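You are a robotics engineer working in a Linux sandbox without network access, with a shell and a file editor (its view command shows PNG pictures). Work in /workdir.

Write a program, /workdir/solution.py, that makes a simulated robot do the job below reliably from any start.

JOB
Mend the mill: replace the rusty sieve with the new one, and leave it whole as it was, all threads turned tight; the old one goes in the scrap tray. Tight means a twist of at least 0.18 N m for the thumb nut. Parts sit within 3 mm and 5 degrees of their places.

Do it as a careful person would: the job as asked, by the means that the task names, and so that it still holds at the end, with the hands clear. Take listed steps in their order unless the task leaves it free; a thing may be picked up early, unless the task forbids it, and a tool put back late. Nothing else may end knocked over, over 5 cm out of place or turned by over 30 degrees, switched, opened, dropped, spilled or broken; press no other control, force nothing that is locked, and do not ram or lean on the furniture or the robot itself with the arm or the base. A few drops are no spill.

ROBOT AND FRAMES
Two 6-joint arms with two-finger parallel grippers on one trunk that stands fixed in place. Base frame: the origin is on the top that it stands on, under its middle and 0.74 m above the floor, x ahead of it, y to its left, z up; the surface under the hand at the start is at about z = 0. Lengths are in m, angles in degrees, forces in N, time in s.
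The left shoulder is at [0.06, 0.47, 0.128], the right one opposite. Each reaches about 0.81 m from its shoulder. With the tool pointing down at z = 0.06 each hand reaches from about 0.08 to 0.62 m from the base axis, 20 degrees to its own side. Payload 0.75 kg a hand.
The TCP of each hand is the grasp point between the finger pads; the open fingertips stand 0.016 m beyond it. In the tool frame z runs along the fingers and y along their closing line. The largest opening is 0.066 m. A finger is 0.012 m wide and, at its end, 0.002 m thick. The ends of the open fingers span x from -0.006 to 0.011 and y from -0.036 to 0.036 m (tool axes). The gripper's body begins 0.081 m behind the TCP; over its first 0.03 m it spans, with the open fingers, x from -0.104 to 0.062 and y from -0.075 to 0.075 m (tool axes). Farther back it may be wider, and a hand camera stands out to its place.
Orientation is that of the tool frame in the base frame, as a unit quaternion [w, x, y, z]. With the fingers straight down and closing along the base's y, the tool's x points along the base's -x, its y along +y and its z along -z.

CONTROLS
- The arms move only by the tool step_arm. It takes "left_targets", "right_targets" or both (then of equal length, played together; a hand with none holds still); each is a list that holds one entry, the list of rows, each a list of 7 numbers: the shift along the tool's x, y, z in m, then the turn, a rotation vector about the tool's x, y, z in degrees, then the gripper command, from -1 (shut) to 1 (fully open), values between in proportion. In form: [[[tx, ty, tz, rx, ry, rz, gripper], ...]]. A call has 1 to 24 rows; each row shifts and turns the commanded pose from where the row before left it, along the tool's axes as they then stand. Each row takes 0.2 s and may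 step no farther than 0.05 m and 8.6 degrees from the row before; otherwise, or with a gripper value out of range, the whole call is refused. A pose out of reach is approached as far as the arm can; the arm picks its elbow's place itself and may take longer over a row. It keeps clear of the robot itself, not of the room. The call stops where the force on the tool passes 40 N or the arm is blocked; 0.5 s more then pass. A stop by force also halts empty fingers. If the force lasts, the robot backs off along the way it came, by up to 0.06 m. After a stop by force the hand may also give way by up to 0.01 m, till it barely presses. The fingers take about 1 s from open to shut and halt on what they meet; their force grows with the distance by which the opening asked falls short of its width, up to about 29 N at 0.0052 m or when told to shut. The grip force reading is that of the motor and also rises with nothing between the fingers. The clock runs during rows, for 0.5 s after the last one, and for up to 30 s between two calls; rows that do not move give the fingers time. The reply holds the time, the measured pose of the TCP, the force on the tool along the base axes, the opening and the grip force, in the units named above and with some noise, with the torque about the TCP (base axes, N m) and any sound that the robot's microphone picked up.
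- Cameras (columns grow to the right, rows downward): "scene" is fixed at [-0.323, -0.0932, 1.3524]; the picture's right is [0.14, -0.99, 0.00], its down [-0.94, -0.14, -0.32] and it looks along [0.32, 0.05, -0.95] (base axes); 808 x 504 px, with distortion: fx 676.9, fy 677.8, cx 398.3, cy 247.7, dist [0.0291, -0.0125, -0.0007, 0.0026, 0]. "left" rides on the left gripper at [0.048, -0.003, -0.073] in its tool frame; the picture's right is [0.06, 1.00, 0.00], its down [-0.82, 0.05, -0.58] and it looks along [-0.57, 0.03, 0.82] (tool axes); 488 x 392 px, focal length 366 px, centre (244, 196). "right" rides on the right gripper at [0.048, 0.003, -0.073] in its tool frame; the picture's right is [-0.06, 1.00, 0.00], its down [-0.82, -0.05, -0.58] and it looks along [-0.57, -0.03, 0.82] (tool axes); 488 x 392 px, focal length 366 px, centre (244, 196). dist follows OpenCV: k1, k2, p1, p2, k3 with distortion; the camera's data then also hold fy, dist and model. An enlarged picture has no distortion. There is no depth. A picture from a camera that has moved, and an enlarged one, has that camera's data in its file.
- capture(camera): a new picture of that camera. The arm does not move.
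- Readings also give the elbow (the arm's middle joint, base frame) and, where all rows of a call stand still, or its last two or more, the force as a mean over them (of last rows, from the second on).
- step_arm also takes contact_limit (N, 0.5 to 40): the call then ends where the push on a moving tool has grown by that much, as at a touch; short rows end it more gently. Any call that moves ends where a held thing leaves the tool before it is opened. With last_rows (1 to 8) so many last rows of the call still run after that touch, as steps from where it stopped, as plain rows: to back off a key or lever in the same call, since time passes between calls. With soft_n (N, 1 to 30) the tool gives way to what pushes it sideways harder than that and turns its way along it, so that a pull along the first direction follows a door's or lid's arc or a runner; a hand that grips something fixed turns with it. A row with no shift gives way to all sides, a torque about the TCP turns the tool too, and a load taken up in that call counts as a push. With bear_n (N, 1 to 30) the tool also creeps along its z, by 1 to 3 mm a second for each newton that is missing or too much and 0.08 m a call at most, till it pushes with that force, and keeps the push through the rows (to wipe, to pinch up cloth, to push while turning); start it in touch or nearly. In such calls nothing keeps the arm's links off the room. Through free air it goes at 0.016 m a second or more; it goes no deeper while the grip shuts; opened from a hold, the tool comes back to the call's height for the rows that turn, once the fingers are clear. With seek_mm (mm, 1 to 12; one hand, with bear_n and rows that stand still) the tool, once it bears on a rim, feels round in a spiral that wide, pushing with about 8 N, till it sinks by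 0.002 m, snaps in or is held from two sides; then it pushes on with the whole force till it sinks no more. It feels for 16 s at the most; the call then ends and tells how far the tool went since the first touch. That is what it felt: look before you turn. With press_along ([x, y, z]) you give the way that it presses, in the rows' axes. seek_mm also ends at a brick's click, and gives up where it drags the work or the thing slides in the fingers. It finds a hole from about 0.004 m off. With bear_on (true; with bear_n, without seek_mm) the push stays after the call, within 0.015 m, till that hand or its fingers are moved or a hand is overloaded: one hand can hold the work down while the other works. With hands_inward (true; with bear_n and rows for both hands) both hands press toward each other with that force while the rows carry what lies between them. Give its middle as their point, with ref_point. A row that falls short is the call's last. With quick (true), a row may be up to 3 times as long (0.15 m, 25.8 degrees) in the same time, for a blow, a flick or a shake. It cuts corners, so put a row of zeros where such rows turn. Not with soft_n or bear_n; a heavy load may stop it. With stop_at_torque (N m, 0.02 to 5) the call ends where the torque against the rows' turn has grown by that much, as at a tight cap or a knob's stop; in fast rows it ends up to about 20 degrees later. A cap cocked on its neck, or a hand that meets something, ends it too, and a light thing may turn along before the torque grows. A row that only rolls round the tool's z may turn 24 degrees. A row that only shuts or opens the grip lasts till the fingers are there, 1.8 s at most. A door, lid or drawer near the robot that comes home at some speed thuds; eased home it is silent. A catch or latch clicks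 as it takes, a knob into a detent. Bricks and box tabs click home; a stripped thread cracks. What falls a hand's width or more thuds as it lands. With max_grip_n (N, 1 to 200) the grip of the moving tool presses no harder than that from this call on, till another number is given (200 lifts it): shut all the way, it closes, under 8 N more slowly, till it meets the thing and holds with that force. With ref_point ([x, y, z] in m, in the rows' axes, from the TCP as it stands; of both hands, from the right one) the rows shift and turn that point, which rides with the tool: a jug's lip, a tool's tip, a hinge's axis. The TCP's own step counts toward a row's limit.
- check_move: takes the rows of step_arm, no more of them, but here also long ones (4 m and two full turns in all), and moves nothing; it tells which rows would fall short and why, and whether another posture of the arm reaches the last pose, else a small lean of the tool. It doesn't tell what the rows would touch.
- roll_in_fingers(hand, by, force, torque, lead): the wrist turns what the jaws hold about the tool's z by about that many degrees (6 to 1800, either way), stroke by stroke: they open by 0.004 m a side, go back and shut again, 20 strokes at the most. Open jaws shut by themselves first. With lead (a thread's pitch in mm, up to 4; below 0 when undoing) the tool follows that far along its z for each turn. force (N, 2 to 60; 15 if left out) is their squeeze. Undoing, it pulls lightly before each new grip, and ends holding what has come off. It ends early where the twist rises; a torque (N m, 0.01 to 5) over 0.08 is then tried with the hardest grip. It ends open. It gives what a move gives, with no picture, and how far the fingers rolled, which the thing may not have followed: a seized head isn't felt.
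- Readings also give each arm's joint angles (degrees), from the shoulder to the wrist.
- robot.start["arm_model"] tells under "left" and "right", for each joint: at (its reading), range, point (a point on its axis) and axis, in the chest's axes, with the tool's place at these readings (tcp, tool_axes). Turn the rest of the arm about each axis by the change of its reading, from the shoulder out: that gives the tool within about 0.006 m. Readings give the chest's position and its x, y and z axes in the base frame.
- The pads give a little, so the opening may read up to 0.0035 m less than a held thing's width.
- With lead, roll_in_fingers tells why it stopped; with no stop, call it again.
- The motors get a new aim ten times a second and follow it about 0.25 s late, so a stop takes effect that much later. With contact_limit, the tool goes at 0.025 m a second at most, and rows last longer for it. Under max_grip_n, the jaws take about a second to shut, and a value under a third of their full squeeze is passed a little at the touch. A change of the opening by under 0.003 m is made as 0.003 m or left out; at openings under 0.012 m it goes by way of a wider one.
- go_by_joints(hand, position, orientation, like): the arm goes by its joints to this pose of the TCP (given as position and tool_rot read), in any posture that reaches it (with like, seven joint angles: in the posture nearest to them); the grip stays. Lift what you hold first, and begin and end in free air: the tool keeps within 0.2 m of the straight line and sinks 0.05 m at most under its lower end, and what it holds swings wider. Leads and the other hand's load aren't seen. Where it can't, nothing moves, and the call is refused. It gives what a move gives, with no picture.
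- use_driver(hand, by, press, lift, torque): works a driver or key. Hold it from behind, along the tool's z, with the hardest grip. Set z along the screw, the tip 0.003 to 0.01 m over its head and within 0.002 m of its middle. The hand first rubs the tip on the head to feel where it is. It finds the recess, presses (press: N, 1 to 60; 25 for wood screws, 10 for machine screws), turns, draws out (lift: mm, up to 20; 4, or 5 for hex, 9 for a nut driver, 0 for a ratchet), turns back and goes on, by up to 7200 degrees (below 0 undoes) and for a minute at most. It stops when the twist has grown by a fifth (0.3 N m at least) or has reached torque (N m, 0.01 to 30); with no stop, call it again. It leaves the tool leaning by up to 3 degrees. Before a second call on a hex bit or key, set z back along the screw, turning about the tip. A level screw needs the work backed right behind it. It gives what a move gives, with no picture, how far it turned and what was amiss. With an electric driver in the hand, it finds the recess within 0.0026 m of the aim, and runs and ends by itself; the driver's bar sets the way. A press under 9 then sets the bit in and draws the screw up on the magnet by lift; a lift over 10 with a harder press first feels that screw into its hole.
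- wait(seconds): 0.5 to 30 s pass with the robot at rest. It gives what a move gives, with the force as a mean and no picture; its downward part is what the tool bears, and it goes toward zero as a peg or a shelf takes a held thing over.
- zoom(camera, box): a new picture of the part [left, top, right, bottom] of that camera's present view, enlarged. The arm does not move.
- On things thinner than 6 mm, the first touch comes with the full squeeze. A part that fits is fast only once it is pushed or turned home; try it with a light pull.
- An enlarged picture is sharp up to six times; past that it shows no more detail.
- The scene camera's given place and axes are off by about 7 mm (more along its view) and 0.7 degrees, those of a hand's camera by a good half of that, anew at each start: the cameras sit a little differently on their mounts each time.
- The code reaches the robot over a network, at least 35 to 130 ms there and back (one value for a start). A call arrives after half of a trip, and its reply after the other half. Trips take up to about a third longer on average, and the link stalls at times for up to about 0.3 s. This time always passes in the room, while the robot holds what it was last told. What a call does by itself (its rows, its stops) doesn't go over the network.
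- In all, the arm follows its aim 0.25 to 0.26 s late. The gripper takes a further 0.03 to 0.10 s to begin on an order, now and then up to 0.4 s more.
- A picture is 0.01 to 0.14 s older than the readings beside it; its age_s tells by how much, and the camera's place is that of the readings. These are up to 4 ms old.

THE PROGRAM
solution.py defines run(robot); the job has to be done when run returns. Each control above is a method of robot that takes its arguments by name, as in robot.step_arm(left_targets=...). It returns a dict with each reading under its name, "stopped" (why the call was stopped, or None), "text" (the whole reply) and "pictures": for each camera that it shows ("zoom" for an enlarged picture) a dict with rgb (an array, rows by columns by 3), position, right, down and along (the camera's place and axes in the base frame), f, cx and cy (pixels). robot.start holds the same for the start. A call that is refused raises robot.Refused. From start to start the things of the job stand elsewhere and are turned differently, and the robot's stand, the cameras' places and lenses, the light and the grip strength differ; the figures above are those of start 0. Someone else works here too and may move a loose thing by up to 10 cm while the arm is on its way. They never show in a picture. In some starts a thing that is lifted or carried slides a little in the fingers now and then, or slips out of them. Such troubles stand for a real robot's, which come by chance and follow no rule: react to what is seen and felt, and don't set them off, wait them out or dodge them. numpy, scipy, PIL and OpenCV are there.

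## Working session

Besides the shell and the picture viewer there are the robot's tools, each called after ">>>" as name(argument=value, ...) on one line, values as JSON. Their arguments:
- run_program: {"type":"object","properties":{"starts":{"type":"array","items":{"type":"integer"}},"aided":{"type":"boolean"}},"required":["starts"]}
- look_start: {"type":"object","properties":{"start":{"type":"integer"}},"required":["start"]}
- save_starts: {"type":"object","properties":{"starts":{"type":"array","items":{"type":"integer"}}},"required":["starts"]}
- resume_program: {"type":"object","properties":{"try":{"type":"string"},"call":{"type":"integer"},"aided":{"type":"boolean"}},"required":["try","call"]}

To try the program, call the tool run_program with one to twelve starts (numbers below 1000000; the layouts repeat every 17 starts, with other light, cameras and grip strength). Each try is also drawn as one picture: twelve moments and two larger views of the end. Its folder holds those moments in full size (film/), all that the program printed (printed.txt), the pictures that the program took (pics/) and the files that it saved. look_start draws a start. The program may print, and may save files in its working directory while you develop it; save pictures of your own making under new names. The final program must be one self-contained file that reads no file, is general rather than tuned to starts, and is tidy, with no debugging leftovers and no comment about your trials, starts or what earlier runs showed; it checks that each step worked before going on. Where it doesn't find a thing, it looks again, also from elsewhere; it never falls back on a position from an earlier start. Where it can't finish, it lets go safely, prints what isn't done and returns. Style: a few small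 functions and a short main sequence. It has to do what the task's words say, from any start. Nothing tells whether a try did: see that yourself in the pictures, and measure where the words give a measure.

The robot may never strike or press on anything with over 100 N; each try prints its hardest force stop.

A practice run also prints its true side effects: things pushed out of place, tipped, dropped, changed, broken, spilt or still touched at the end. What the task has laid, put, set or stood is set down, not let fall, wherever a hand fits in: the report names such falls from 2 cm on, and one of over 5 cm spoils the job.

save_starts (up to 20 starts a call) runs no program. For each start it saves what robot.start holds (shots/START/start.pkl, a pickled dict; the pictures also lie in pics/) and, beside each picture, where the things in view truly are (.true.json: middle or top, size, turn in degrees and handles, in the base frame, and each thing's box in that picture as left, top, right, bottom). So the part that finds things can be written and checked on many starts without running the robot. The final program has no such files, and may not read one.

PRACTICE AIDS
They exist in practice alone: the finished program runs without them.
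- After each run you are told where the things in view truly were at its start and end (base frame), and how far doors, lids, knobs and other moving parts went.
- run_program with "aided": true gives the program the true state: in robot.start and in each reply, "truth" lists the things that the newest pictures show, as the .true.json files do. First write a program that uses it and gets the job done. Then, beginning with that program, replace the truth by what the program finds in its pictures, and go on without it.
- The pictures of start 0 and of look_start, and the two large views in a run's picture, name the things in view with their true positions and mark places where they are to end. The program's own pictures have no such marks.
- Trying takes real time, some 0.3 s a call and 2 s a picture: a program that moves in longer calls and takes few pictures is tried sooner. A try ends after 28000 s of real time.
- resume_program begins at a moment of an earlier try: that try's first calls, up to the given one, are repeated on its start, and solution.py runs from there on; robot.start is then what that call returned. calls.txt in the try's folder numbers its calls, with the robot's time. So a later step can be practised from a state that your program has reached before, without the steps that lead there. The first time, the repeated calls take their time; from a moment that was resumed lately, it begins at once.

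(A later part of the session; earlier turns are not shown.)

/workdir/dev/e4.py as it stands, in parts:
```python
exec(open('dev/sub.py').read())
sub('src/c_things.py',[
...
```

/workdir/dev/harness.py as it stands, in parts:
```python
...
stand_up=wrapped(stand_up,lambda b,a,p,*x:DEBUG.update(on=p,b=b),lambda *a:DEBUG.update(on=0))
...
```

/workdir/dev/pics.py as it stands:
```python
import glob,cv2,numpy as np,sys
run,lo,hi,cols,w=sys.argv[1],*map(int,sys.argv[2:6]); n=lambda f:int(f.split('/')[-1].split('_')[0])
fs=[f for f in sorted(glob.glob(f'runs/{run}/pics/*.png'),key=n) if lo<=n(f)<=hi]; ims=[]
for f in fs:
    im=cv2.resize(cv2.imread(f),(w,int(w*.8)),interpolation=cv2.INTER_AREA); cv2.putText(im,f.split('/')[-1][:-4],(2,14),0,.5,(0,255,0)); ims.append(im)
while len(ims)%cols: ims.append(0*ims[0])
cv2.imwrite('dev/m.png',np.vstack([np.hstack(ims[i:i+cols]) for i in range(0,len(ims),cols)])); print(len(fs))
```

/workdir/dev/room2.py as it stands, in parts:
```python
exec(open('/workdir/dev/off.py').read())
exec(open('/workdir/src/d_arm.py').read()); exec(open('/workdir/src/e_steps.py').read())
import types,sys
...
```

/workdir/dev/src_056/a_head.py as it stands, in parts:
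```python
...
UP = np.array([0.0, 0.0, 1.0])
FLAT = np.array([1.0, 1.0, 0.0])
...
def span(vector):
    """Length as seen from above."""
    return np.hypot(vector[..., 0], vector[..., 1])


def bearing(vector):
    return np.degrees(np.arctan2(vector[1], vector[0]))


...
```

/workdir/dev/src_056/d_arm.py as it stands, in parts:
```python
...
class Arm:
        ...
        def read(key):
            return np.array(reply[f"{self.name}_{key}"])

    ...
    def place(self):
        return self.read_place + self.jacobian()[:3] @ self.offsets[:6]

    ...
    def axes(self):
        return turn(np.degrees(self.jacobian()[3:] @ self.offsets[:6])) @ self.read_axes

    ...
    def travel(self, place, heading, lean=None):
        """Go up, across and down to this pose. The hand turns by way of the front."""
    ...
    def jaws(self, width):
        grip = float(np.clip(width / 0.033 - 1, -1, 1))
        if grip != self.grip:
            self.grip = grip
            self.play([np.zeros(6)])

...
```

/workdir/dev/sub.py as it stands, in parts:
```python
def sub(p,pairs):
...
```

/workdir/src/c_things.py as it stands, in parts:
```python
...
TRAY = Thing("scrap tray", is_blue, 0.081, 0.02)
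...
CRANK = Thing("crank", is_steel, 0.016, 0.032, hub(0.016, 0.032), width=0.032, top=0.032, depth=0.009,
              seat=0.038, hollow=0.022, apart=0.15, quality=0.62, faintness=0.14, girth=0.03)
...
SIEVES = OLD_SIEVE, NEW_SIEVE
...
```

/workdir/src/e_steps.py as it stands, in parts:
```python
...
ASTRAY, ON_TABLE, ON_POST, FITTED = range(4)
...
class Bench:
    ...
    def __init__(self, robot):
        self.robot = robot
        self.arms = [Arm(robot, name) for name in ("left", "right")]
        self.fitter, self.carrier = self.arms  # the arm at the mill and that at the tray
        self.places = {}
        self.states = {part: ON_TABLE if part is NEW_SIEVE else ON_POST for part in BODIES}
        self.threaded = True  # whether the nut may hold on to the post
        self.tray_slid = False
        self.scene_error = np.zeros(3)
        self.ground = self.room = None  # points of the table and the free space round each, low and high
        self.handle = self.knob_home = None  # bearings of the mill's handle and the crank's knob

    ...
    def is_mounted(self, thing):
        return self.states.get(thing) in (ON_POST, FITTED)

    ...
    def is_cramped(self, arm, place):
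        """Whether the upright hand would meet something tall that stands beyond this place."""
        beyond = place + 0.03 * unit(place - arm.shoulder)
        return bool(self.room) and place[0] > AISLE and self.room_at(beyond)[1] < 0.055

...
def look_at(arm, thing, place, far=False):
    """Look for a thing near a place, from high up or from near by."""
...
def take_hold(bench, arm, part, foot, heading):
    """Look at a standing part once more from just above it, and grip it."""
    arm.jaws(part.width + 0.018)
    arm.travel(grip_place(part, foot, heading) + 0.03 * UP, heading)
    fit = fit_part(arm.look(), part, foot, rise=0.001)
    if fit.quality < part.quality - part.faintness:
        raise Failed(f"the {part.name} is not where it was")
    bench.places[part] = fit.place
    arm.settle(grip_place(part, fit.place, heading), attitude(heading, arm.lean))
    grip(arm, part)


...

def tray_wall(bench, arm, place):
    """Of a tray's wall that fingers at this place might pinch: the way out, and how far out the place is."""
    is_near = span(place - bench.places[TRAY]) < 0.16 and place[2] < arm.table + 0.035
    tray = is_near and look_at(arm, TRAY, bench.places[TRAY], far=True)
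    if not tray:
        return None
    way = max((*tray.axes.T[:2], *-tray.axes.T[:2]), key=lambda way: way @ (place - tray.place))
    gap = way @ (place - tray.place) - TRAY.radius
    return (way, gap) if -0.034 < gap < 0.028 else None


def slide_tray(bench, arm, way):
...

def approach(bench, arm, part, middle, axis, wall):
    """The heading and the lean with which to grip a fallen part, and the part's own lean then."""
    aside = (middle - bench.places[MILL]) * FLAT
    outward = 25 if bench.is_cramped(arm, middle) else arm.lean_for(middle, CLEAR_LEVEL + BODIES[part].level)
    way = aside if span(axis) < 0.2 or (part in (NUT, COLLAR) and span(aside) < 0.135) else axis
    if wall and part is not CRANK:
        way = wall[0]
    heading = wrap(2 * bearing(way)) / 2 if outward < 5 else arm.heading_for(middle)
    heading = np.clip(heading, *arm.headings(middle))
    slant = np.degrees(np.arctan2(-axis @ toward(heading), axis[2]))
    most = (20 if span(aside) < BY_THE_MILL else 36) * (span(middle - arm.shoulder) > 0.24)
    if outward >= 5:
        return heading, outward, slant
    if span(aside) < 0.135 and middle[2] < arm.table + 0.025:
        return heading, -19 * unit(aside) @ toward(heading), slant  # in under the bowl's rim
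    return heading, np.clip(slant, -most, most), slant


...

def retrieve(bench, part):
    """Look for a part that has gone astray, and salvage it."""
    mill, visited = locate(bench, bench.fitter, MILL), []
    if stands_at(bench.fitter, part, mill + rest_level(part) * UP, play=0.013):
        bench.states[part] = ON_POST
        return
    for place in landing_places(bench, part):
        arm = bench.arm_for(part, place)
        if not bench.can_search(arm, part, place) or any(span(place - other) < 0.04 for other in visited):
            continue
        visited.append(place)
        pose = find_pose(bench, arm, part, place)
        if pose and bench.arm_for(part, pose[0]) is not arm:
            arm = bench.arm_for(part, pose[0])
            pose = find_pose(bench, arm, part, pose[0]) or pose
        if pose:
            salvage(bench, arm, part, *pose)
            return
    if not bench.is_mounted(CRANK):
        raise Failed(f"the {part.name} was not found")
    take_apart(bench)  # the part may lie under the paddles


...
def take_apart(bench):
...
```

```bash
cd /workdir && ls runs/058_start12047 runs/058_start12047/pics | head -60; cat runs/058_start12047/printed.txt | head -60
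```

```text
runs/058_start12047:
calls.txt
film
film.png
log.pkl
pics
printed.txt
solution.py
state_226.pkl
state_298.pkl
state_374.pkl
state_445.pkl
state_515.pkl
state_88.pkl

runs/058_start12047/pics:
509_left.json
509_left.png
514_left.json
514_left.png
515_left.json
515_left.png
517_left.json
517_left.png
519_left.json
519_left.png
522_left.json
522_left.png
525_left.json
525_left.png
528_zoom.json
528_zoom.png
531_left.json
531_left.png
534_left.json
534_left.png
536_left.json
536_left.png
538_left.json
538_left.png
540_left.json
540_left.png
544_right.json
544_right.png
546_right.json
546_right.png
548_right.json
548_right.png
550_right.json
550_right.png
552_right.json
552_right.png
556_right.json
556_right.png
558_right.json
558_right.png
560_right.json
560_right.png
562_right.json
562_right.png
   0.0 #88 RESUMED /workdir/runs/056_start12047/state_88.pkl
   0.0 #88 ATTEMPT 1 2
   0.0 #88 > back_off 
 539.8 #90 > retrieve crank
 539.8 #90 . > locate left mill
 544.0 #93 . . < find_in mill -0.0004187 = Fit([171.4  11.1  -0.1] tilt 0.1 q 0.87 seen 0.99) pic 0 true [171  64   0] yaw -88.0 tilt 0
 544.0 #93 . < locate left mill = [171.4  11.   -0.1]
 544.0 #93 . > stands_at left crank [171.4  11.   37.9]
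 544.0 #94 . . < fit_thing crank [171.4  11.   37.9] = Fit([172.3  10.6  37.7] tilt 0.0 q 0.51 seen 1.00) pic 1 true [ 198 -169  -78] yaw -164.0 tilt 135
 544.0 #94 . < stands_at left crank [171.4  11.   37.9] = False
 544.0 #94 . > measure_fallen left crank [169.6  19.   50. ] 0.33 30
 552.7 #104 .   pics 2 .. {'centre': [0.198, -0.169, 0.013], 'yaw': -164.0, 'tilt': 135}
 558.3 #107 . < find_in crank 0 = None pic 6 true [ 198 -169  -78] yaw -164.0 tilt 135
 562.8 #110 . < find_in crank -0.0004187 = None pic 7 true [ 198 -169  -78] yaw -164.0 tilt 135
 562.8 #110 . > measure_fallen left crank [100.5 167.1  50. ] 0.33 30
 571.1 #118 .   pics 8 .. {'centre': [0.198, -0.169, 0.013], 'yaw': -164.0, 'tilt': 135}
 579.0 #122 . < find_in crank -0.0006329 = None pic 12 true [ 198 -169  -78] yaw -164.0 tilt 135
 579.0 #122 . > measure_fallen right crank [ 136.2 -204.1   50. ] 0.33 30
 589.4 #130 . < measure_fallen right crank [ 136.2 -204.1   50. ] 0.33 30 = [ 145.4 -202.2   14.4] [-144.4 -495.2 -856.7]
 589.4 #130 .   pics 13 .. {'centre': [0.198, -0.169, 0.013], 'yaw': -164.0, 'tilt': 135}
 589.4 #130 . > measure_fallen right crank [ 145.4 -202.2   14.4] 0.22 48
 602.7 #139 . < measure_fallen right crank [ 145.4 -202.2   14.4] 0.22 48 = [ 145.4 -202.7   14.2] [-205.5 -586.7 -783.3]
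 602.7 #139 .   pics 17 .. {'centre': [0.198, -0.169, 0.013], 'yaw': -164.0, 'tilt': 135}
 602.7 #139 . > tray_wall right [ 145.4 -202.7   14.2]
 605.0 #141 . . < find_in scrap tray -0.0006329 = Fit([ 245.2 -251.2   -0.6] tilt 0.0 q 1.00 seen 1.00) pic 21 true [ 241 -253    0] yaw -87.0 tilt 0
 605.0 #141 . < tray_wall right [ 145.4 -202.7   14.2] = [-999.   -44.7   -0. ] 0.01645
 605.0 #141 . > slide_tray right [23.5  1.1  0. ]
 605.0 #141 . . > locate right scrap tray
 606.0 #143 . . . < find_in scrap tray -0.0006329 = Fit([ 245.2 -251.    -0.6] tilt 0.0 q 1.00 seen 1.00) pic 22 true [ 241 -253    0] yaw -87.0 tilt 0
 606.0 #143 . . < locate right scrap tray = [ 245.2 -251.    -0.6]
 617.6 #152 . . < sink right [ 245.2 -251.    19.4] = None 1.3,1.4,34.2|5,7 0.1,-0.0,21.7|5,6 0.2,-0.3,11.6|5,7 -0.1,-0.7,5.7|5,7 0.5,-0.0,2.2|5,6 0.5,-0.0,2.1|7,18
 625.8 #159 . . < rise right 0.025 = None -0.2,-0.8,-16.2|-6,-9 0.6,0.5,-5.1|-6,-9 -0.0,-0.7,0.7|-6,-10
 625.8 #159 > retrieve crank
 625.8 #159 . > locate left mill
 633.8 #164 . . < find_in mill -0.0004187 = Fit([171.8  11.1  -0.2] tilt 0.1 q 0.92 seen 0.98) pic 23 true [171  64   0] yaw -88.0 tilt 0
 633.8 #164 . < locate left mill = [171.8  11.   -0.2]
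 633.8 #164 . > stands_at left crank [171.8  11.   37.8]
 633.8 #165 . . < fit_thing crank [171.8  11.   37.8] = Fit([172.6  10.8  38.3] tilt 0.0 q 0.58 seen 1.00) pic 24 true [ 219 -164  -78] yaw -157.0 tilt 135
 633.8 #165 . < stands_at left crank [171.8  11.   37.8] = False
 633.8 #165 . > measure_fallen left crank [169.6  19.   50. ] 0.33 30
 642.7 #175 .   pics 25 .. {'centre': [0.219, -0.164, 0.013], 'yaw': -157.0, 'tilt': 135}
 648.2 #178 . < find_in crank 0 = None pic 29 true [ 219 -164  -78] yaw -157.0 tilt 135
 652.7 #181 . < find_in crank -0.0004187 = None pic 30 true [ 219 -164  -78] yaw -157.0 tilt 135
 652.7 #181 . > measure_fallen left crank [100.5 167.1  50. ] 0.33 30
 661.2 #189 .   pics 31 .. {'centre': [0.219, -0.164, 0.013], 'yaw': -157.0, 'tilt': 135}
 670.8 #194 . < find_in crank -0.0006329 = None pic 35 true [ 219 -164  -78] yaw -157.0 tilt 135
 670.8 #194 . > measure_fallen right crank [ 161.3 -205.8   50. ] 0.33 30
 681.3 #202 . < measure_fallen right crank [ 161.3 -205.8   50. ] 0.33 30 = [ 172.  -204.    14.4] [ -36.9 -542.4 -839.3]
 681.3 #202 .   pics 36 .. {'centre': [0.219, -0.164, 0.013], 'yaw': -157.0, 'tilt': 135}
 681.3 #202 . > measure_fallen right crank [ 172.  -204.    14.4] 0.22 48
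 694.5 #211 . < measure_fallen right crank [ 172.  -204.    14.4] 0.22 48 = [ 172.  -204.3   14.3] [-117.5 -572.7 -811.3]
 694.5 #211 .   pics 40 .. {'centre': [0.219, -0.164, 0.013], 'yaw': -157.0, 'tilt': 135}
 694.5 #211 . > tray_wall right [ 172.  -204.3   14.3]
 697.6 #213 . . < find_in scrap tray -0.0006329 = Fit([ 266.8 -251.1   -0.6] tilt 0.0 q 1.00 seen 1.00) pic 44 true [ 265 -252    0] yaw -87.0 tilt 0
 697.6 #213 . < tray_wall right [ 172.  -204.3   14.3] = [-998.5  -55.5   -0. ] 0.01104
 697.6 #213 . > stand_up right crank [ 172.  -204.3   14.3] [-117.5 -572.7 -811.3] [-998.5  -55.5   -0. ] 0.01104
 697.6 #213 . . > free_spot right crank 0.35
 697.6 #213 . . < free_spot right crank 0.35 = [ 430.  -310.    -0.6]
 712.1 #224 . . < sink right [ 171.5 -206.9   22.2] = None 0.9,0.9,59.8|6,4 0.9,0.1,48.5|6,7 0.3,0.4,36.4|6,6 0.5,-0.1,23.5|6,3 -0.3,-1.2,11.7|6,2 0.4,-0.7,5.5|6,3 -0.3,-0.2,2.3|5,2 -0.1,0.1,0.4|6,4
 718.9 #226 . . GRIP 0.0255
```

```bash
cd /workdir && python3 dev/pics.py 058_start12047 544 562 3 488
```

```text
9
```

View /workdir/dev/m.png

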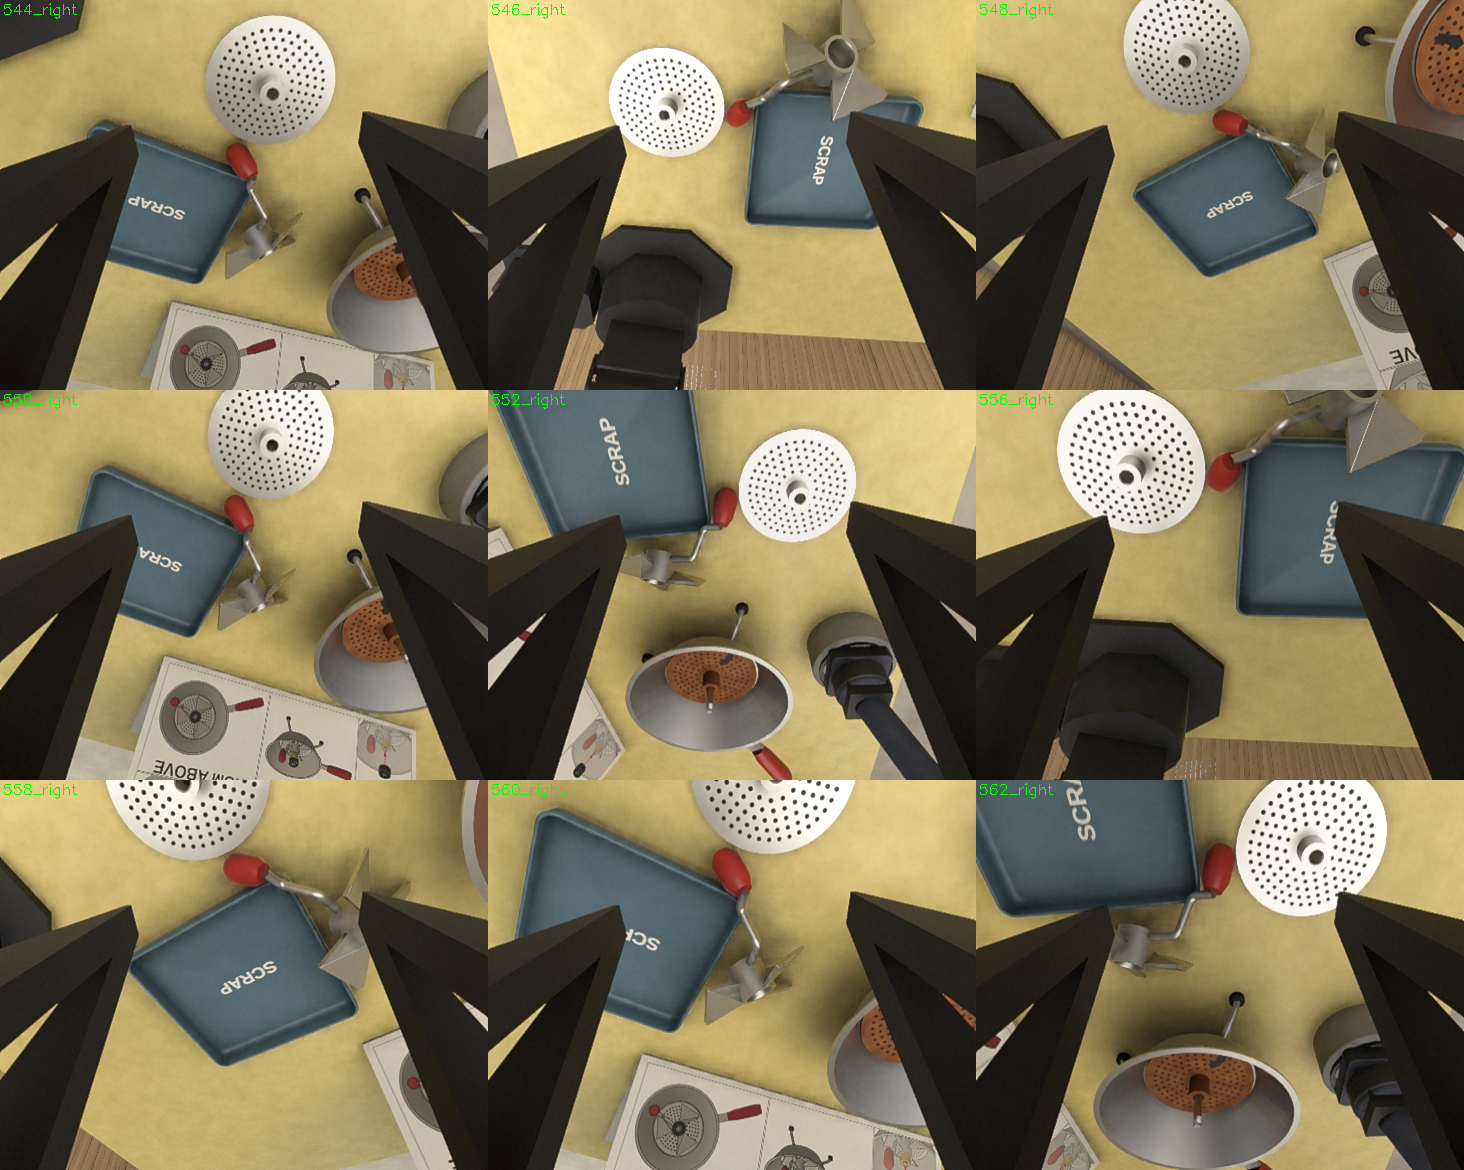

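```bash
cd /workdir && cp -r src dev/src_058 && cat > /tmp/e.py <<'EOF'
exec(open('dev/sub.py').read())
sub('src/e_steps.py', [
("        self.tray_slid = False\n", ""),
(("def tray_wall(", "def approach("), '''def tray_wall(bench, arm, place):
    """The bearing across a wall of the tray that fingers at this place might pinch; or None."""
    is_near = span(place - bench.places[TRAY]) < 0.16 and place[2] < arm.table + 0.035
    tray = is_near and look_at(arm, TRAY, bench.places[TRAY], far=True)
    if not tray:
        return None
    way = max((*tray.axes.T[:2], *-tray.axes.T[:2]), key=lambda way: way @ (place - tray.place))
    return bearing(way) if -0.034 < way @ (place - tray.place) - TRAY.radius < 0.028 else None


'''),
])
EOF
cat dev/sub.py; python3 /tmp/e.py; grep -n "wall" src/e_steps.py dev/harness.py; grep -n "slide_tray" -r src dev/harness.py
```

```text
def sub(p,pairs):
    s=open(p).read()
    for a,b in pairs:
        if isinstance(a,tuple):
            i=s.index(a[0]); j=s.index(a[1],i) if a[1] else len(s); s=s[:i]+b+s[j:]
        else:
            assert s.count(a)==1,(p,a,s.count(a)); s=s.replace(a,b)
    open(p,'w').write(s)
src/e_steps.py:479:def tray_wall(bench, arm, place):
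src/e_steps.py:480:    """The bearing across a wall of the tray that fingers at this place might pinch; or None."""
src/e_steps.py:489:def approach(bench, arm, part, middle, axis, wall):
src/e_steps.py:494:    if wall and part is not CRANK:
src/e_steps.py:495:        way = wall[0]
src/e_steps.py:507:def stand_up(bench, arm, part, middle, axis, wall):
src/e_steps.py:510:    heading, lean, slant = approach(bench, arm, part, middle, axis, wall)
src/e_steps.py:520:    if wall and arm.width > 2 * max(body.profile)[0]:
src/e_steps.py:551:    wall = part not in SIEVES and tray_wall(bench, arm, middle)
src/e_steps.py:552:    if axis[2] == 1 and (part is CRANK or not (is_by_mill or wall or bench.is_cramped(arm, middle))):
src/e_steps.py:556:    elif wall and wall[1] > 0 and part is CRANK and not bench.tray_slid:
src/e_steps.py:557:        slide_tray(bench, arm, (wall[1] - 0.04) * wall[0])
src/e_steps.py:559:        stand_up(bench, arm, part, middle, axis, wall)
dev/harness.py:37:for _n in 'locate survey mill_stands handle_bearing knob_bearing pick set_down slip_on unscrew tighten get_ready free_spot stands_at take_apart scrap_sieve tray_wall slide_tray put_on fit_crank fit_nut back_off retrieve measure_fallen stand_up aim_crank map_room'.split():
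src/e_steps.py:557:        slide_tray(bench, arm, (wall[1] - 0.04) * wall[0])
dev/harness.py:37:for _n in 'locate survey mill_stands handle_bearing knob_bearing pick set_down slip_on unscrew tighten get_ready free_spot stands_at take_apart scrap_sieve tray_wall slide_tray put_on fit_crank fit_nut back_off retrieve measure_fallen stand_up aim_crank map_room'.split():
```

```bash
cd /workdir && cat > /tmp/e.py <<'EOF'
exec(open('dev/sub.py').read())
sub('src/e_steps.py', [
(("def tray_wall(", "def approach("), '''def tray_wall(bench, arm, place):
    """The way across a wall of the tray that fingers at this place might pinch; or None."""
    is_near = span(place - bench.places[TRAY]) < 0.16 and place[2] < arm.table + 0.035
    tray = is_near and look_at(arm, TRAY, bench.places[TRAY], far=True)
    if not tray:
        return None
    way = max((*tray.axes.T[:2], *-tray.axes.T[:2]), key=lambda way: way @ (place - tray.place))
    return way if -0.034 < way @ (place - tray.place) - TRAY.radius < 0.028 else None


'''),
("""    if wall and part is not CRANK:
        way = wall[0]
""", """    if wall is not None and part is not CRANK:
        way = wall
"""),
("""    arm.jaws(part.width + 0.018)
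    arm.travel(middle - axes @ pinch + 0.06 * UP, heading, lean)
""", """    width, is_by_wall = 2 * max(body.profile)[0], wall is not None
    arm.jaws(width + 0.004 if is_by_wall and part is CRANK else part.width + 0.018)
    arm.travel(middle - axes @ pinch + 0.06 * UP, heading, lean)
"""),
("    if wall and arm.width > 2 * max(body.profile)[0]:\n", "    if is_by_wall and arm.width > width:\n"),
(("    wall = part not in SIEVES and tray_wall", "def retrieve("), '''    wall = None if part in SIEVES else tray_wall(bench, arm, middle)
    is_free = wall is None and not (is_by_mill or bench.is_cramped(arm, middle))
    if axis[2] == 1 and (is_free or part is CRANK):
        bench.places[part], bench.states[part] = middle * FLAT, ON_TABLE
    elif is_by_mill and bench.is_mounted(CRANK):
        take_apart(bench)
    else:
        stand_up(bench, arm, part, middle, axis, wall)


'''),
])
sub('dev/harness.py', [(' slide_tray', '')])
EOF
python3 /tmp/e.py; awk 'length>110' src/*.py; sh dev/build.sh "RESUME='/workdir/runs/056_start12047/state_88.pkl'; LASTSTEP=1; MAXPICS=120; MAXTRIES=3
def FIX(b):
    b.states.update({NUT:ON_TABLE,COLLAR:ON_TABLE,CRANK:ASTRAY}); b.threaded=False
    b.places.update({NUT:np.array([.296,.43,0]),COLLAR:np.array([.337,.355,0]),CRANK:b.places[MILL]+CRANK.seat*UP})"; grep -n "MAXTRIES" dev/harness.py
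```

```text
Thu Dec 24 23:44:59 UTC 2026
145:    if STATE['tries']>MAXTRIES or len(LOG)>MAXPICS or STATE['step']>LASTSTEP: raise SystemExit
166:CHANCE,SEED,RESUME,MAXTRIES,MAXPICS,LASTSTEP={},0,None,7,260,9
```

```bash
cd /workdir && sed -n 125,170p dev/harness.py
```

```text
            STATE['t']=r.get('time_s',STATE['t'])
            for c,p in (r.get('pictures') or {}).items():
                if DEGRADE: degrade(c,p)
                STATE['truth']=r.get('truth'); LOG.append(dict(tag=STATE['tag'],h='scene',pic=p,eye=np.array(p['position']),axes=np.array([p[k] for k in ('right','down','along')]).T,truth=r.get('truth'),n=STATE['n']))
            if n not in ('capture','zoom'):
                x=[l[:170] for l in r['text'].split('\n') if not l.lstrip().startswith(('left','right','chest','time_s','stops so')) and 'joints allow' not in l]
                if x: say('NOTE',x)
            return r
        return call
THINGS={t.name:t for t in (MILL,TRAY,*BODIES)}
class Dump(pickle.Pickler):
    def persistent_id(s,o): return o.name if isinstance(o,Thing) else 'robot' if isinstance(o,Spy) else o.__name__ if o is Bench or o is Arm else None
class Load(pickle.Unpickler):
    def persistent_load(s,k): return dict(THINGS,robot=STATE['spy'],Bench=Bench,Arm=Arm)[k]
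def snapshot(bench):
    with open('state_%d.pkl'%STATE['n'],'wb') as f: Dump(f).dump((bench,bench.robot.start,STATE['n'],STATE['step']))
_attempt=attempt
def attempt(bench,*steps):
    STATE['step']=([f for _,f in STEPS]+[back_off]).index(steps[-1]); snapshot(bench); say('ATTEMPT',STATE['step'],len(steps))
    STATE['tries']=STATE.get('tries',0)+(len(steps)>1)
    if STATE['tries']>MAXTRIES or len(LOG)>MAXPICS or STATE['step']>LASTSTEP: raise SystemExit
    return _attempt(bench,*steps)
_run=run
def run(robot):
    global RNG
    spy=STATE['spy']=Spy(robot); RNG=np.random.default_rng(SEED+int(abs(robot.start['left_position'][1])*1e4))
    try:
        if RESUME:
            import glob
            st=robot.start; S=[(Load(open(f,'rb')).load(),f) for f in glob.glob(RESUME)]
            (bench,spy.start,STATE['n'],k),f=min(S,key=lambda s:sum(np.abs(a.read_place-st[a.name+'_position']).sum() for a in s[0][0].arms)); say('RESUMED',f); FIX(bench)
            for a in bench.arms:
                if np.abs(a.read_place-st[a.name+'_position']).sum()>0.002: a.note(st); a.aim_place,a.aim_axes,a.grip=a.read_place,a.read_axes,float(np.clip(a.width/0.033-1,-1,1))
            for _,step in STEPS[k:]:
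                if not any(attempt(bench,recover,step) for _ in range(8)): break
        else: _run(spy)
        say('END')
    except SystemExit: say('CUT SHORT')
    except Exception: say('CRASH',traceback.format_exc()[-700:])
    finally: pickle.dump(LOG,open('log.pkl','wb')); print(' '*3000)
FIX=lambda b:0
CHANCE,SEED,RESUME,MAXTRIES,MAXPICS,LASTSTEP={},0,None,7,260,9
RANGE=(0.03,0.17)
EXILE=0
def exile(bench):
    """have the carrier take the parts to its own side, so that they have to be passed back"""
```

>>> resume_program(try="055_start12047", call=461, aided=true)

```text
start 12047: the program ran to its end; ended at 922 s after 320 calls; force stops 0; side effects: none; picture: runs/059_start12047/film.png
truly, at the start (base frame, m): food mill bowl middle [0.17, 0.072, 0.046], turned -91.0 degrees; new sieve middle [0.073, -0.208, 0.012], turned -76.0 degrees; paddle crank middle [0.164, 0.01, 0.088], turned -111.0 degrees; thumb nut middle [0.171, 0.022, 0.091], turned -91.0 degrees; rusty sieve middle [0.171, 0.022, 0.048], turned -91.0 degrees; scrap top [0.241, -0.252, 0.004], turned -87.0 degrees; food mill leaflet middle [0.454, 0.032, 0.133], turned -85.0 degrees; scrap tray middle [0.241, -0.252, 0.011], turned -87.0 degrees
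truly, at the end (base frame, m): food mill bowl middle [0.171, 0.064, 0.046], turned -88.0 degrees; new sieve middle [0.073, -0.208, 0.012], turned -76.0 degrees; paddle crank middle [0.408, -0.368, 0.048], turned 78.0 degrees; brass collar middle [0.337, 0.355, 0.006], turned -48.0 degrees; thumb nut middle [0.296, 0.43, 0.01], turned -169.0 degrees; rusty sieve middle [0.174, 0.015, 0.048], turned -88.0 degrees; scrap top [0.256, -0.258, 0.004], turned -89.0 degrees; scrap tray middle [0.256, -0.258, 0.011], turned -89.0 degrees; canning jar middle [0.54, 0.47, 0.059], turned -76.0 degrees; food mill leaflet middle [0.454, 0.032, 0.133], turned -85.0 degrees
```

```bash
cd /workdir; grep -v "find_in\|pics " runs/059_start12047/printed.txt | cut -c1-230 | sed -n 12,120p
```

```text
 579.5 #122 . > measure_fallen right crank [ 136.2 -204.1   50. ] 0.33 30
 590.0 #130 . < measure_fallen right crank [ 136.2 -204.1   50. ] 0.33 30 = [ 145.4 -202.2   14.4] [-144.4 -495.2 -856.7]
 590.0 #130 . > measure_fallen right crank [ 145.4 -202.2   14.4] 0.22 48
 603.4 #139 . < measure_fallen right crank [ 145.4 -202.2   14.4] 0.22 48 = [ 145.5 -202.7   14.2] [-205.5 -586.7 -783.3]
 603.4 #139 . > tray_wall right [ 145.5 -202.7   14.2]
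 605.6 #141 . < tray_wall right [ 145.5 -202.7   14.2] = [-999.   -45.4   -0. ]
 605.6 #141 . > stand_up right crank [ 145.5 -202.7   14.2] [-205.5 -586.7 -783.3] [-999.   -45.4   -0. ]
 605.6 #141 . . > free_spot right crank 0.35
 605.6 #141 . . < free_spot right crank 0.35 = [ 430.  -310.    -0.6]
 638.6 #174 . . < sink right [ 144.6 -205.3   22.2] = None 0.4,3.3,59.7|5,8 0.4,0.9,47.8|5,8 0.5,-0.0,35.9|5,8 0.1,0.4,24.3|5,8 -1.1,-0.8,11.5|5,5 0.3,-0.1,8.5|5,6 2.8,-1.3,7.9|5,4 2.8,-1.4,7.8|6,4 2.7,-1.5,7.7|6,5 2.6,-1.5,6.8|3,
 640.5 #176 . . GRIP 0.0224
 640.5 #176 . . FAILED the fingers caught the tray with the crank
Mishap: the fingers caught the tray with the crank.
 640.5 #176 ATTEMPT 1 2
 640.5 #176 > back_off 
 651.8 #187 . < rise right 0.025 = None -4.2,1.6,-23.0|-5,-3 -4.6,1.9,-21.8|-6,-4 -5.0,2.5,-20.7|-6,-4 -4.8,3.2,-18.6|-3,-4 -5.1,2.9,-17.7|-2,-2 -5.0,2.7,-16.7|-2,-2 -4.9,1.9,-17.1|-3,-3 1.7,0.3,-4.0|-5,-10 1.6,0.1,0.6|-5,-12
 656.3 #189 > retrieve crank
 656.3 #189 . > locate left mill
 660.4 #192 . < locate left mill = [171.6  11.1   0.2]
 660.4 #192 . > stands_at left crank [171.6  11.1  38.2]
 660.4 #193 . . < fit_thing crank [171.6  11.1  38.2] = Fit([172.2  10.3  37.8] tilt 0.0 q 0.57 seen 1.00) pic 23 true [ 200 -167  -78] yaw -165.0 tilt 135
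 660.4 #193 . < stands_at left crank [171.6  11.1  38.2] = False
 660.4 #193 . > measure_fallen left crank [169.6  19.   50. ] 0.33 30
 679.4 #209 . > measure_fallen left crank [100.5 167.2  50. ] 0.33 30
 697.9 #222 . > measure_fallen right crank [ 138.4 -201.3   50. ] 0.33 30
 708.4 #230 . < measure_fallen right crank [ 138.4 -201.3   50. ] 0.33 30 = [ 147.2 -199.7   14.2] [-205.5 -586.7 -783.3]
 708.4 #230 . > measure_fallen right crank [ 147.2 -199.7   14.2] 0.22 48
 721.4 #239 . < measure_fallen right crank [ 147.2 -199.7   14.2] 0.22 48 = [ 147.7 -200.    14.2] [-205.5 -586.7 -783.3]
 721.4 #239 . > tray_wall right [ 147.7 -200.    14.2]
 723.6 #241 . < tray_wall right [ 147.7 -200.    14.2] = [-999.5  -31.7   -0. ]
 723.6 #241 . > stand_up right crank [ 147.7 -200.    14.2] [-205.5 -586.7 -783.3] [-999.5  -31.7   -0. ]
 723.6 #241 . . > free_spot right crank 0.35
 723.6 #241 . . < free_spot right crank 0.35 = [ 430.  -310.    -0.6]
 756.8 #274 . . < sink right [ 146.8 -202.5   22.2] = None 0.5,1.2,57.3|6,6 0.4,0.3,46.0|5,7 0.8,0.2,34.1|5,8 -0.2,0.9,23.0|5,8 0.1,-0.4,11.2|5,7 1.7,-0.2,7.8|6,7 1.7,-0.3,7.6|7,7 2.6,-0.8,6.1|6,6 2.8,-1.3,5.3|7,4 2.8,-1.4,5.1|7,3
 758.7 #276 . . GRIP 0.0228
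 758.7 #276 . . FAILED the fingers caught the tray with the crank
Mishap: the fingers caught the tray with the crank.
 758.7 #276 ATTEMPT 1 2
 758.7 #276 > back_off 
 765.0 #281 . < rise right 0.025 = None -5.0,1.3,-18.2|-5,-8 -8.0,3.4,-12.2|-5,-9 -2.8,-0.0,-0.7|-5,-12
 769.5 #283 > retrieve crank
 769.5 #283 . > locate left mill
 773.6 #286 . < locate left mill = [171.6  11.2  -0.1]
 773.6 #286 . > stands_at left crank [171.6  11.2  37.9]
 773.6 #287 . . < fit_thing crank [171.6  11.2  37.9] = Fit([172.4  10.6  38.2] tilt 0.0 q 0.57 seen 1.00) pic 45 true [ 199 -166  -78] yaw -165.0 tilt 135
 773.6 #287 . < stands_at left crank [171.6  11.2  37.9] = False
 773.6 #287 . > measure_fallen left crank [169.6  19.   50. ] 0.33 30
 792.8 #303 . > measure_fallen left crank [100.6 167.   50. ] 0.33 30
 811.8 #316 . > measure_fallen right crank [ 136.4 -200.3   50. ] 0.33 30
 822.1 #324 . < measure_fallen right crank [ 136.4 -200.3   50. ] 0.33 30 = [ 145.8 -198.1   14.4] [-144.4 -495.2 -856.7]
 822.1 #324 . > measure_fallen right crank [ 145.8 -198.1   14.4] 0.22 48
 835.3 #333 . < measure_fallen right crank [ 145.8 -198.1   14.4] 0.22 48 = [ 145.8 -198.7   14.2] [-205.5 -586.7 -783.3]
 835.3 #333 . > tray_wall right [ 145.8 -198.7   14.2]
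 837.4 #335 . > stand_up right crank [ 145.8 -198.7   14.2] [-205.5 -586.7 -783.3] None
 837.4 #335 . . > free_spot right crank 0.35
 837.4 #335 . . < free_spot right crank 0.35 = [ 430.  -310.    -0.6]
 870.4 #368 . . < sink right [ 144.9 -201.2   22.2] = None 0.1,1.3,55.9|6,7 -0.7,0.1,45.6|5,8 -1.0,0.9,32.6|5,8 -1.0,0.2,20.6|5,7 -0.8,0.9,11.1|6,6 1.7,-0.6,8.2|6,6 2.9,-0.3,7.8|6,7 3.5,-1.2,7.0|6,3 3.8,-1.9,6.8|6,0 3.8,-2.3,6.5|5
 872.7 #370 . . GRIP 0.022
 877.4 #374 . . < rise right 0.03 = None -3.9,0.4,-27.1|-5,-8 0.5,-0.0,-13.9|-5,-13 0.8,0.2,-3.2|-5,-14 -0.2,0.3,0.9|-5,-12
 882.4 #376 . . > set_down right [ 430.  -310.    -0.6] -10
 895.7 #387 . . . < sink right [ 433.5 -308.4   90.8] = None -0.3,1.5,55.5|10,5 1.3,2.1,49.3|16,13 -0.8,-0.3,34.2|9,7 0.8,-0.3,22.2|9,6 -0.0,-0.7,10.7|9,6 0.7,-0.5,5.0|9,6 0.5,0.5,2.7|9,9 1.1,0.8,2.5|11,12 1.5,1.1,2.2|12,16
 901.7 #392 . . . < rise right 0.025 = None -0.4,0.2,-17.7|-12,-9 -0.2,0.3,-6.2|-9,-9 0.4,0.4,1.2|-10,-8
 901.7 #392 > retrieve crank
 901.7 #392 . > locate left mill
 910.5 #398 . < locate left mill = [171.8  11.3  -0.2]
 910.5 #398 . > stands_at left crank [171.8  11.3  37.8]
 910.5 #399 . . < fit_thing crank [171.8  11.3  37.8] = Fit([172.5  10.7  38.4] tilt 0.0 q 0.55 seen 1.00) pic 67 true [ 408 -368    0] yaw 78.0 tilt 0
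 910.5 #399 . < stands_at left crank [171.8  11.3  37.8] = False
 921.9 #407 . > stands_at right crank [ 407.7 -380.9   -0.6]
 921.9 #408 . . < fit_thing crank [ 407.7 -380.9   -0.6] = Fit([ 407.7 -380.9    1.3] tilt 0.0 q 0.78 seen 1.00) pic 70 true [ 408 -368    0] yaw 78.0 tilt 0
 921.9 #408 . < stands_at right crank [ 407.7 -380.9   -0.6] = True
 921.9 #408 . > tray_wall right [ 407.7 -380.9   83.4]
 921.9 #408 > take_apart 
 921.9 #408 ATTEMPT 2 2
 921.9 #408 CUT SHORT
                                                                                                                                                                                                                                      
```

```bash
cd /workdir && cat > /tmp/e.py <<'EOF'
exec(open('dev/sub.py').read())
sub('src/e_steps.py', [("    if is_by_wall and arm.width > width:\n", "    if is_by_wall and arm.width > width + 0.0015:\n")])
EOF
python3 /tmp/e.py; awk 'length>110' src/*.py; sh dev/build.sh final; python3 -m pyflakes solution.py 2>&1 | head; grep -n "open(\|pickle\|truth\|print(" solution.py; cat src/b_vision.py
```

```text
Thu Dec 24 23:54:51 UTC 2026
python3.13: No module named pyflakes
1482:        print(f"Mishap: {mishap}.")
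1507:    print(f"Not done: {'; '.join(undone)}." if undone else "The mill is mended.")
# ---------------------------------------------------------------- pictures

TABLE_TONE = np.float32([167, 0.405, 0.09])


def tones_of(picture):
    """A picture as grey, yellowness and redness."""
    rgb = cv2.GaussianBlur(picture["rgb"].astype(np.float32), (0, 0), 0.75) + 12
    red, green, blue = cv2.split(np.log(rgb))
    return cv2.merge([rgb.mean(axis=2), green - blue, red - green])


def table_tone(picture):
    """The tone in which a picture shows the table, the yellowest of the large, bright things."""
    tones = tones_of(picture).reshape(-1, 3)
    bright = tones[tones[:, 0] > 0.6 * np.percentile(tones[:, 0], 95)]
    return np.median(bright[bright[:, 1] > np.percentile(bright[:, 1], 93) - 0.1], axis=0)


class View:
    """A picture's tones, with its camera's pose. The table's tone tells the exposure and colour cast."""

    def __init__(self, picture, table=TABLE_TONE):
        self.f = picture["f"]
        self.centre = np.array([picture["cx"], picture["cy"]]) - 0.5
        self.eye = np.array(picture["position"])
        self.axes = np.array([picture[k] for k in ("right", "down", "along")]).T
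        self.tones = tones_of(picture)
        self.tones[..., 0] *= TABLE_TONE[0] / table[0]
        self.tones[..., 1:] += TABLE_TONE[1:] - table[1:]
        self.clear = np.ones(self.tones.shape[:2], np.float32)
        self.surveyed = False

    def project(self, points):
        seen = (points - self.eye) @ self.axes
        return self.centre + self.f * seen[..., :2] / np.maximum(seen[..., 2:], 1e-3)

    def hide(self, pixels):
        cv2.fillConvexPoly(self.clear, cv2.convexHull(np.int32(pixels)), 0)
        cv2.polylines(self.clear, [cv2.convexHull(np.int32(pixels))], True, 0, 7)

    def sample(self, pixels, blur=0.0):
        """The tones at these pixels, and whether each is in clear view."""
        tones = cv2.GaussianBlur(self.tones, (0, 0), blur) if blur > 0.5 else self.tones
        maps = pixels.astype(np.float32), None, cv2.INTER_LINEAR
        return cv2.remap(tones, *maps), cv2.remap(self.clear, *maps) > 0.99

    def share(self, colour, middle, radius):
        """How much of what shows of a level circle has this colour."""
        tones, clear = self.sample(self.project(middle + circle(radius, 0)[None, :, :3]))
        return np.sum(colour(*cv2.split(tones)) & clear) / max(clear.sum(), 1)

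    def plan(self, corners, level, cell):
        """The picture laid on a level grid: its points, tones and what is in view."""
        x, y = np.meshgrid(*(np.arange(*ends, cell) for ends in corners.T[:2]))
        points = np.dstack([x, y, np.full_like(x, level)])
        blur = 0.3 * cell * self.f / max(self.eye[2] - level, 0.05)
        return points, *self.sample(self.project(points), blur)


# An outline has a row for each point: its place, its tangent and the kind of
# change that the picture shows across it.
ANY, LIGHTER, DARKER, YELLOWER = range(4)


def circle(radius, level, kind=ANY, count=96, lobes=0.0):
    angle = np.linspace(0, 2 * np.pi, count, endpoint=False)
    radius = radius + lobes * np.cos(12 * angle)
    points = np.c_[radius * np.cos(angle), radius * np.sin(angle), np.full(count, level)]
    tangents = unit(np.roll(points, -1, axis=0) - np.roll(points, 1, axis=0))
    return np.c_[points, tangents, np.full(count, kind)]


def line(start, end, kind, count=20):
    points = start + np.linspace(0.12, 0.88, count)[:, None] * (end - start)
    return np.c_[points, np.tile(unit(end - start), (count, 1)), np.full(count, kind)]


def find_edges(view, pixels, normals, kinds, reach):
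    """Along each normal: how far off the best edge is, its weight, and if it is in view."""
    steps = np.arange(-reach - 1.5, reach + 1.6, 0.5)
    tones, clear = view.sample(pixels[:, None] + steps[:, None] * normals[:, None])
    clear, steps = clear[:, 4:] & clear[:, :-4], steps[2:-2]
    grey, yellow, red = np.moveaxis(tones[:, 4:] - tones[:, :-4], 2, 0)
    grey = grey / (cv2.blur(tones[..., 0], (13, 1))[:, 2:-2] + 1)
    changes = [np.sqrt(grey ** 2 + yellow ** 2 + red ** 2), grey, -grey, yellow - np.maximum(red, 0)]
    rows = np.arange(len(pixels))
    change = np.stack(changes)[kinds.astype(int), rows] * clear
    middle = change[:, 1:-1]
    peaks = (middle >= change[:, :-2]) & (middle > change[:, 2:]) & clear[:, 2:] & clear[:, :-2]
    score = np.sqrt(np.maximum(middle, 0)) * peaks * np.exp(-0.5 * (steps[1:-1] / reach) ** 2)
    best = score.argmax(axis=1) + 1
    before, peak, after = (change[rows, best + k] for k in (-1, 0, 1))
    between = np.clip((after - before) / np.maximum(2 * peak - before - after, 1e-6), -1, 1)
    weights = np.clip((peak - 0.04) / 0.08, 0, 1) * (score.max(axis=1) > 0)
    return steps[best] + 0.25 * between, weights, clear[:, len(steps) // 2]


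@dataclass
class Fit:
    place: np.ndarray
    axes: np.ndarray
    quality: float  # share of the outline in view that lies on an edge
    seen: float  # share of the outline in view


def best_of(fits):
    return max(filter(None, fits), key=lambda fit: fit.quality)


def fit_outline(view, outline, place, axes, slack, reaches):
    """Shift and turn an outline, by about the slack, onto the picture's edges."""
    def pose(change):
        change = change * slack
        return place + change[:3], turn(change[3:]) @ axes

    def pixels(change, along=0.0):
        origin, frame = pose(change)
        return view.project(origin + (outline[:, :3] + along * outline[:, 3:6]) @ frame.T)

    change = np.zeros(6)
    for reach in reaches:
        now = pixels(change)
        normals = unit(pixels(change, 1e-4) - now)[:, ::-1] * [-1, 1]
        off, weights, seen = find_edges(view, now, normals, outline[:, 6], reach)
        slopes = np.array([((pixels(change + 1e-3 * e) - now) * normals).sum(axis=1) * 1e3
                           for e in np.eye(6)])
        step = np.zeros(6)
        for scale in np.geomspace(reach, max(reach / 8, 0.4), 6):
            trust = 0.3 * weights / (1 + ((off - step @ slopes) / scale) ** 2) ** 2 / scale ** 2
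            step = np.linalg.solve(slopes * trust @ slopes.T + np.eye(6),
                                   slopes * trust @ off - change)
        change += step
    hits = (abs(off - step @ slopes) < 0.8) & (weights > 0.2)
    return Fit(*pose(change), hits.sum() / max(seen.sum(), 20), seen.mean())


def ring_mean(values, clear, inner, outer, waves=0):
    """For each cell of a plan, the mean of the values on a ring round it."""
    y, x = np.mgrid[-outer:outer + 1, -outer:outer + 1]
    ring = np.clip(np.minimum(np.hypot(x, y) - inner, outer - np.hypot(x, y)) + 1, 0, 1)
    ring /= ring.sum()
    angle = waves * np.arctan2(y, x)

    def total(image, kernel):
        return cv2.filter2D(np.float32(image * clear), -1, kernel, borderType=cv2.BORDER_CONSTANT)

    found = total(np.real(values), ring * np.cos(angle))
    if waves:
        found += total(np.imag(values), ring * np.sin(angle))
    return found / np.maximum(total(1.0, ring), 0.45)


def likely_places(view, thing, level, corners):
    """Where discs of the thing's size and colour stand on this level, the likeliest first."""
    cells = 10
    points, tones, clear = view.plan(corners, level + thing.face, thing.radius / cells)
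    grey, yellow, red = cv2.split(tones)
    clear = cv2.erode(np.float32(clear), np.ones((3, 3)))
    tones = np.dstack([np.log(grey + 1), yellow, red])
    slope = (cv2.Sobel(tones, -1, 1, 0, ksize=5) + 1j * cv2.Sobel(tones, -1, 0, 1, ksize=5)) / 128
    grain = (slope ** 2).sum(axis=2) / ((abs(slope) ** 2).sum(axis=2) + 0.03 ** 2)
    edged = ring_mean(grain, clear, cells, cells, waves=2)
    coloured = ring_mean(thing.colour(grey, yellow, red), clear, 0, cells - 1)
    apart = ring_mean(is_ground(grey, yellow, red), clear, cells + 1, cells + 4)
    score = edged * np.minimum(coloured / 0.6, 1) * np.minimum(apart / thing.apart, 1)
    score *= off_robot(points, thing.radius - 0.03)
    for _ in range(3):
        best = np.unravel_index(score.argmax(), score.shape)
        if score[best] > 0.25:
            yield points[best] - thing.face * UP
        score *= span(points - points[best]) > thing.radius


def fit_thing(view, thing, place, axes=np.eye(3), rise=0.001, lean=0.5):
    """The best fit of the thing near this pose; rise and lean say how far off those may be."""
    pixel = np.linalg.norm(place + thing.face * UP - view.eye) / view.f
    reach = np.clip((0.002 + 0.06 * thing.radius) / pixel, 3, 30)
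    slack = np.array([0.004, 0.004, rise, lean, lean, 5.0 * (len(thing.yaws) > 1)])
    reaches = np.round(np.geomspace(reach, 2, 5))
    nudges = [0 * UP] + [0.003 * toward(way) for way in range(0, 360, 90)]
    return best_of(fit_outline(view, thing.outline, place + nudge, axes @ turn(yaw * UP), slack, reaches)
                   for nudge in nudges for yaw in thing.yaws)


def patches(view, colour, level, corners, least):
    """The points, a millimetre apart, of each patch of this colour and the least area on a level."""
    points, tones, clear = view.plan(corners, level, 0.001)
    labels = cv2.connectedComponents(cv2.medianBlur(np.uint8(colour(*cv2.split(tones)) & clear), 7))[1]
    sizes = np.bincount(labels.ravel())
    return [points[labels == k] for k in np.argsort(-sizes) if k and sizes[k] > least * 1e6]


def find_square(view, thing, level, corners):
    for patch in patches(view, thing.colour, level + thing.face, corners, 0.003):
        middle, sides, yaw = cv2.minAreaRect(np.float32(patch[:, :2]))
        if np.allclose(sides, 2 * thing.radius, atol=0.018):
            return Fit(np.r_[middle, level], turn(yaw * UP), 1.0, 1.0)
    return None


def find_in(view, thing, level, corners=WORKSPACE):
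    """The thing, wherever it stands on this level in the picture, or None."""
    if thing.outline is None:
        return find_square(view, thing, level, corners)
    rise, lean = (0.002, 0.5) if view.surveyed else (0.01, 3.0)
    best = None
    for place in likely_places(view, thing, level, corners):
        fit, rim = Fit(place, np.eye(3), 1.0, 1.0), circle(thing.radius, thing.face, YELLOWER)
        size = np.ptp(view.project(place + rim[:, :3])[:, 0])
        if thing.radius > 0.05:
            fit = fit_outline(view, rim, place, fit.axes, np.array([0.01, 0.01, rise, lean, lean, 0]),
                              np.round(np.geomspace(np.clip(size / 10, 4, 40), 3, 5)))
        fit = fit_thing(view, thing, fit.place, fit.axes, rise, lean)
        if fit.quality > thing.quality:
            return fit
        if size < 45 and fit.quality > (best.quality if best else 0.8 * thing.quality):
            best = fit
    return best


def red_bearing(view, middle, radius, least):
    """The bearing of a red patch of the least area about that far from the middle, or None."""
    for patch in patches(view, is_red, middle[2], square(middle, radius + 0.08), least):
        way = patch.mean(axis=0) - middle
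        if abs(span(way) - radius) < 0.3 * radius:
            return bearing(way)
    return None


def silhouettes(view, body, level, corners):
    """The patches of about the body's colour and size."""
    found = patches(view, body.colour, level, corners, 0.3 * body.area)
    return [patch for patch in found if len(patch) < 5e6 * body.area]


def touching_planes(view, patch):
    """Planes through the camera that touch a patch: the normal, its part to the right, and the offset."""
    ways = circle(1, 0, count=24)[:, :3]
    normals = unit(np.cross(patch[(patch @ ways.T).argmax(axis=0)] - view.eye, np.cross(UP, ways)))
    return np.c_[normals, normals @ view.axes[:, 0], normals @ view.eye]


def fit_body(planes, body):
    """How many of the planes the body can touch at once, with its middle and its axis then."""
    order = np.arange(1500)
    height = 1 - (order + 0.5) / len(order) * (2 if body.one_way_up else 1)
    axes = unit(np.c_[np.cos(2.4 * order), np.sin(2.4 * order), height / np.sqrt(1 - height ** 2)])
    radii, levels = np.transpose(body.profile)
    along = (axes @ planes[:, :3].T)[..., None]
    offsets = planes[:, 4] - (radii * np.sqrt(1 - along ** 2) + levels * along).max(axis=2)
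    terms, trust = np.c_[planes[:, :4], np.ones(len(planes))], np.ones_like(offsets)
    for scale in np.geomspace(0.02, 0.0018, 7):
        weighted = terms.T * trust[:, None]
        # The unknowns are the middle, the camera's error sideways and a swelling of all the patches.
        answers = np.linalg.solve(weighted @ terms + np.diag([1e-6, 1e-6, 1e-6, 2, 20]),
                                  weighted @ offsets[..., None])[..., 0]
        trust = 1 / (1 + ((offsets - answers @ terms.T) / scale) ** 2) ** 2
    foot_levels = answers[:, 2] - body.level * (axes[:, 2] - span(axes) / 2)
    scores = trust.sum(axis=1) * (abs(answers[:, 3:]) < [0.005, 0.0015]).all(axis=1) * (foot_levels > -0.004)
    best = scores.argmax()
    return scores[best], answers[best, :3], axes[best]
```

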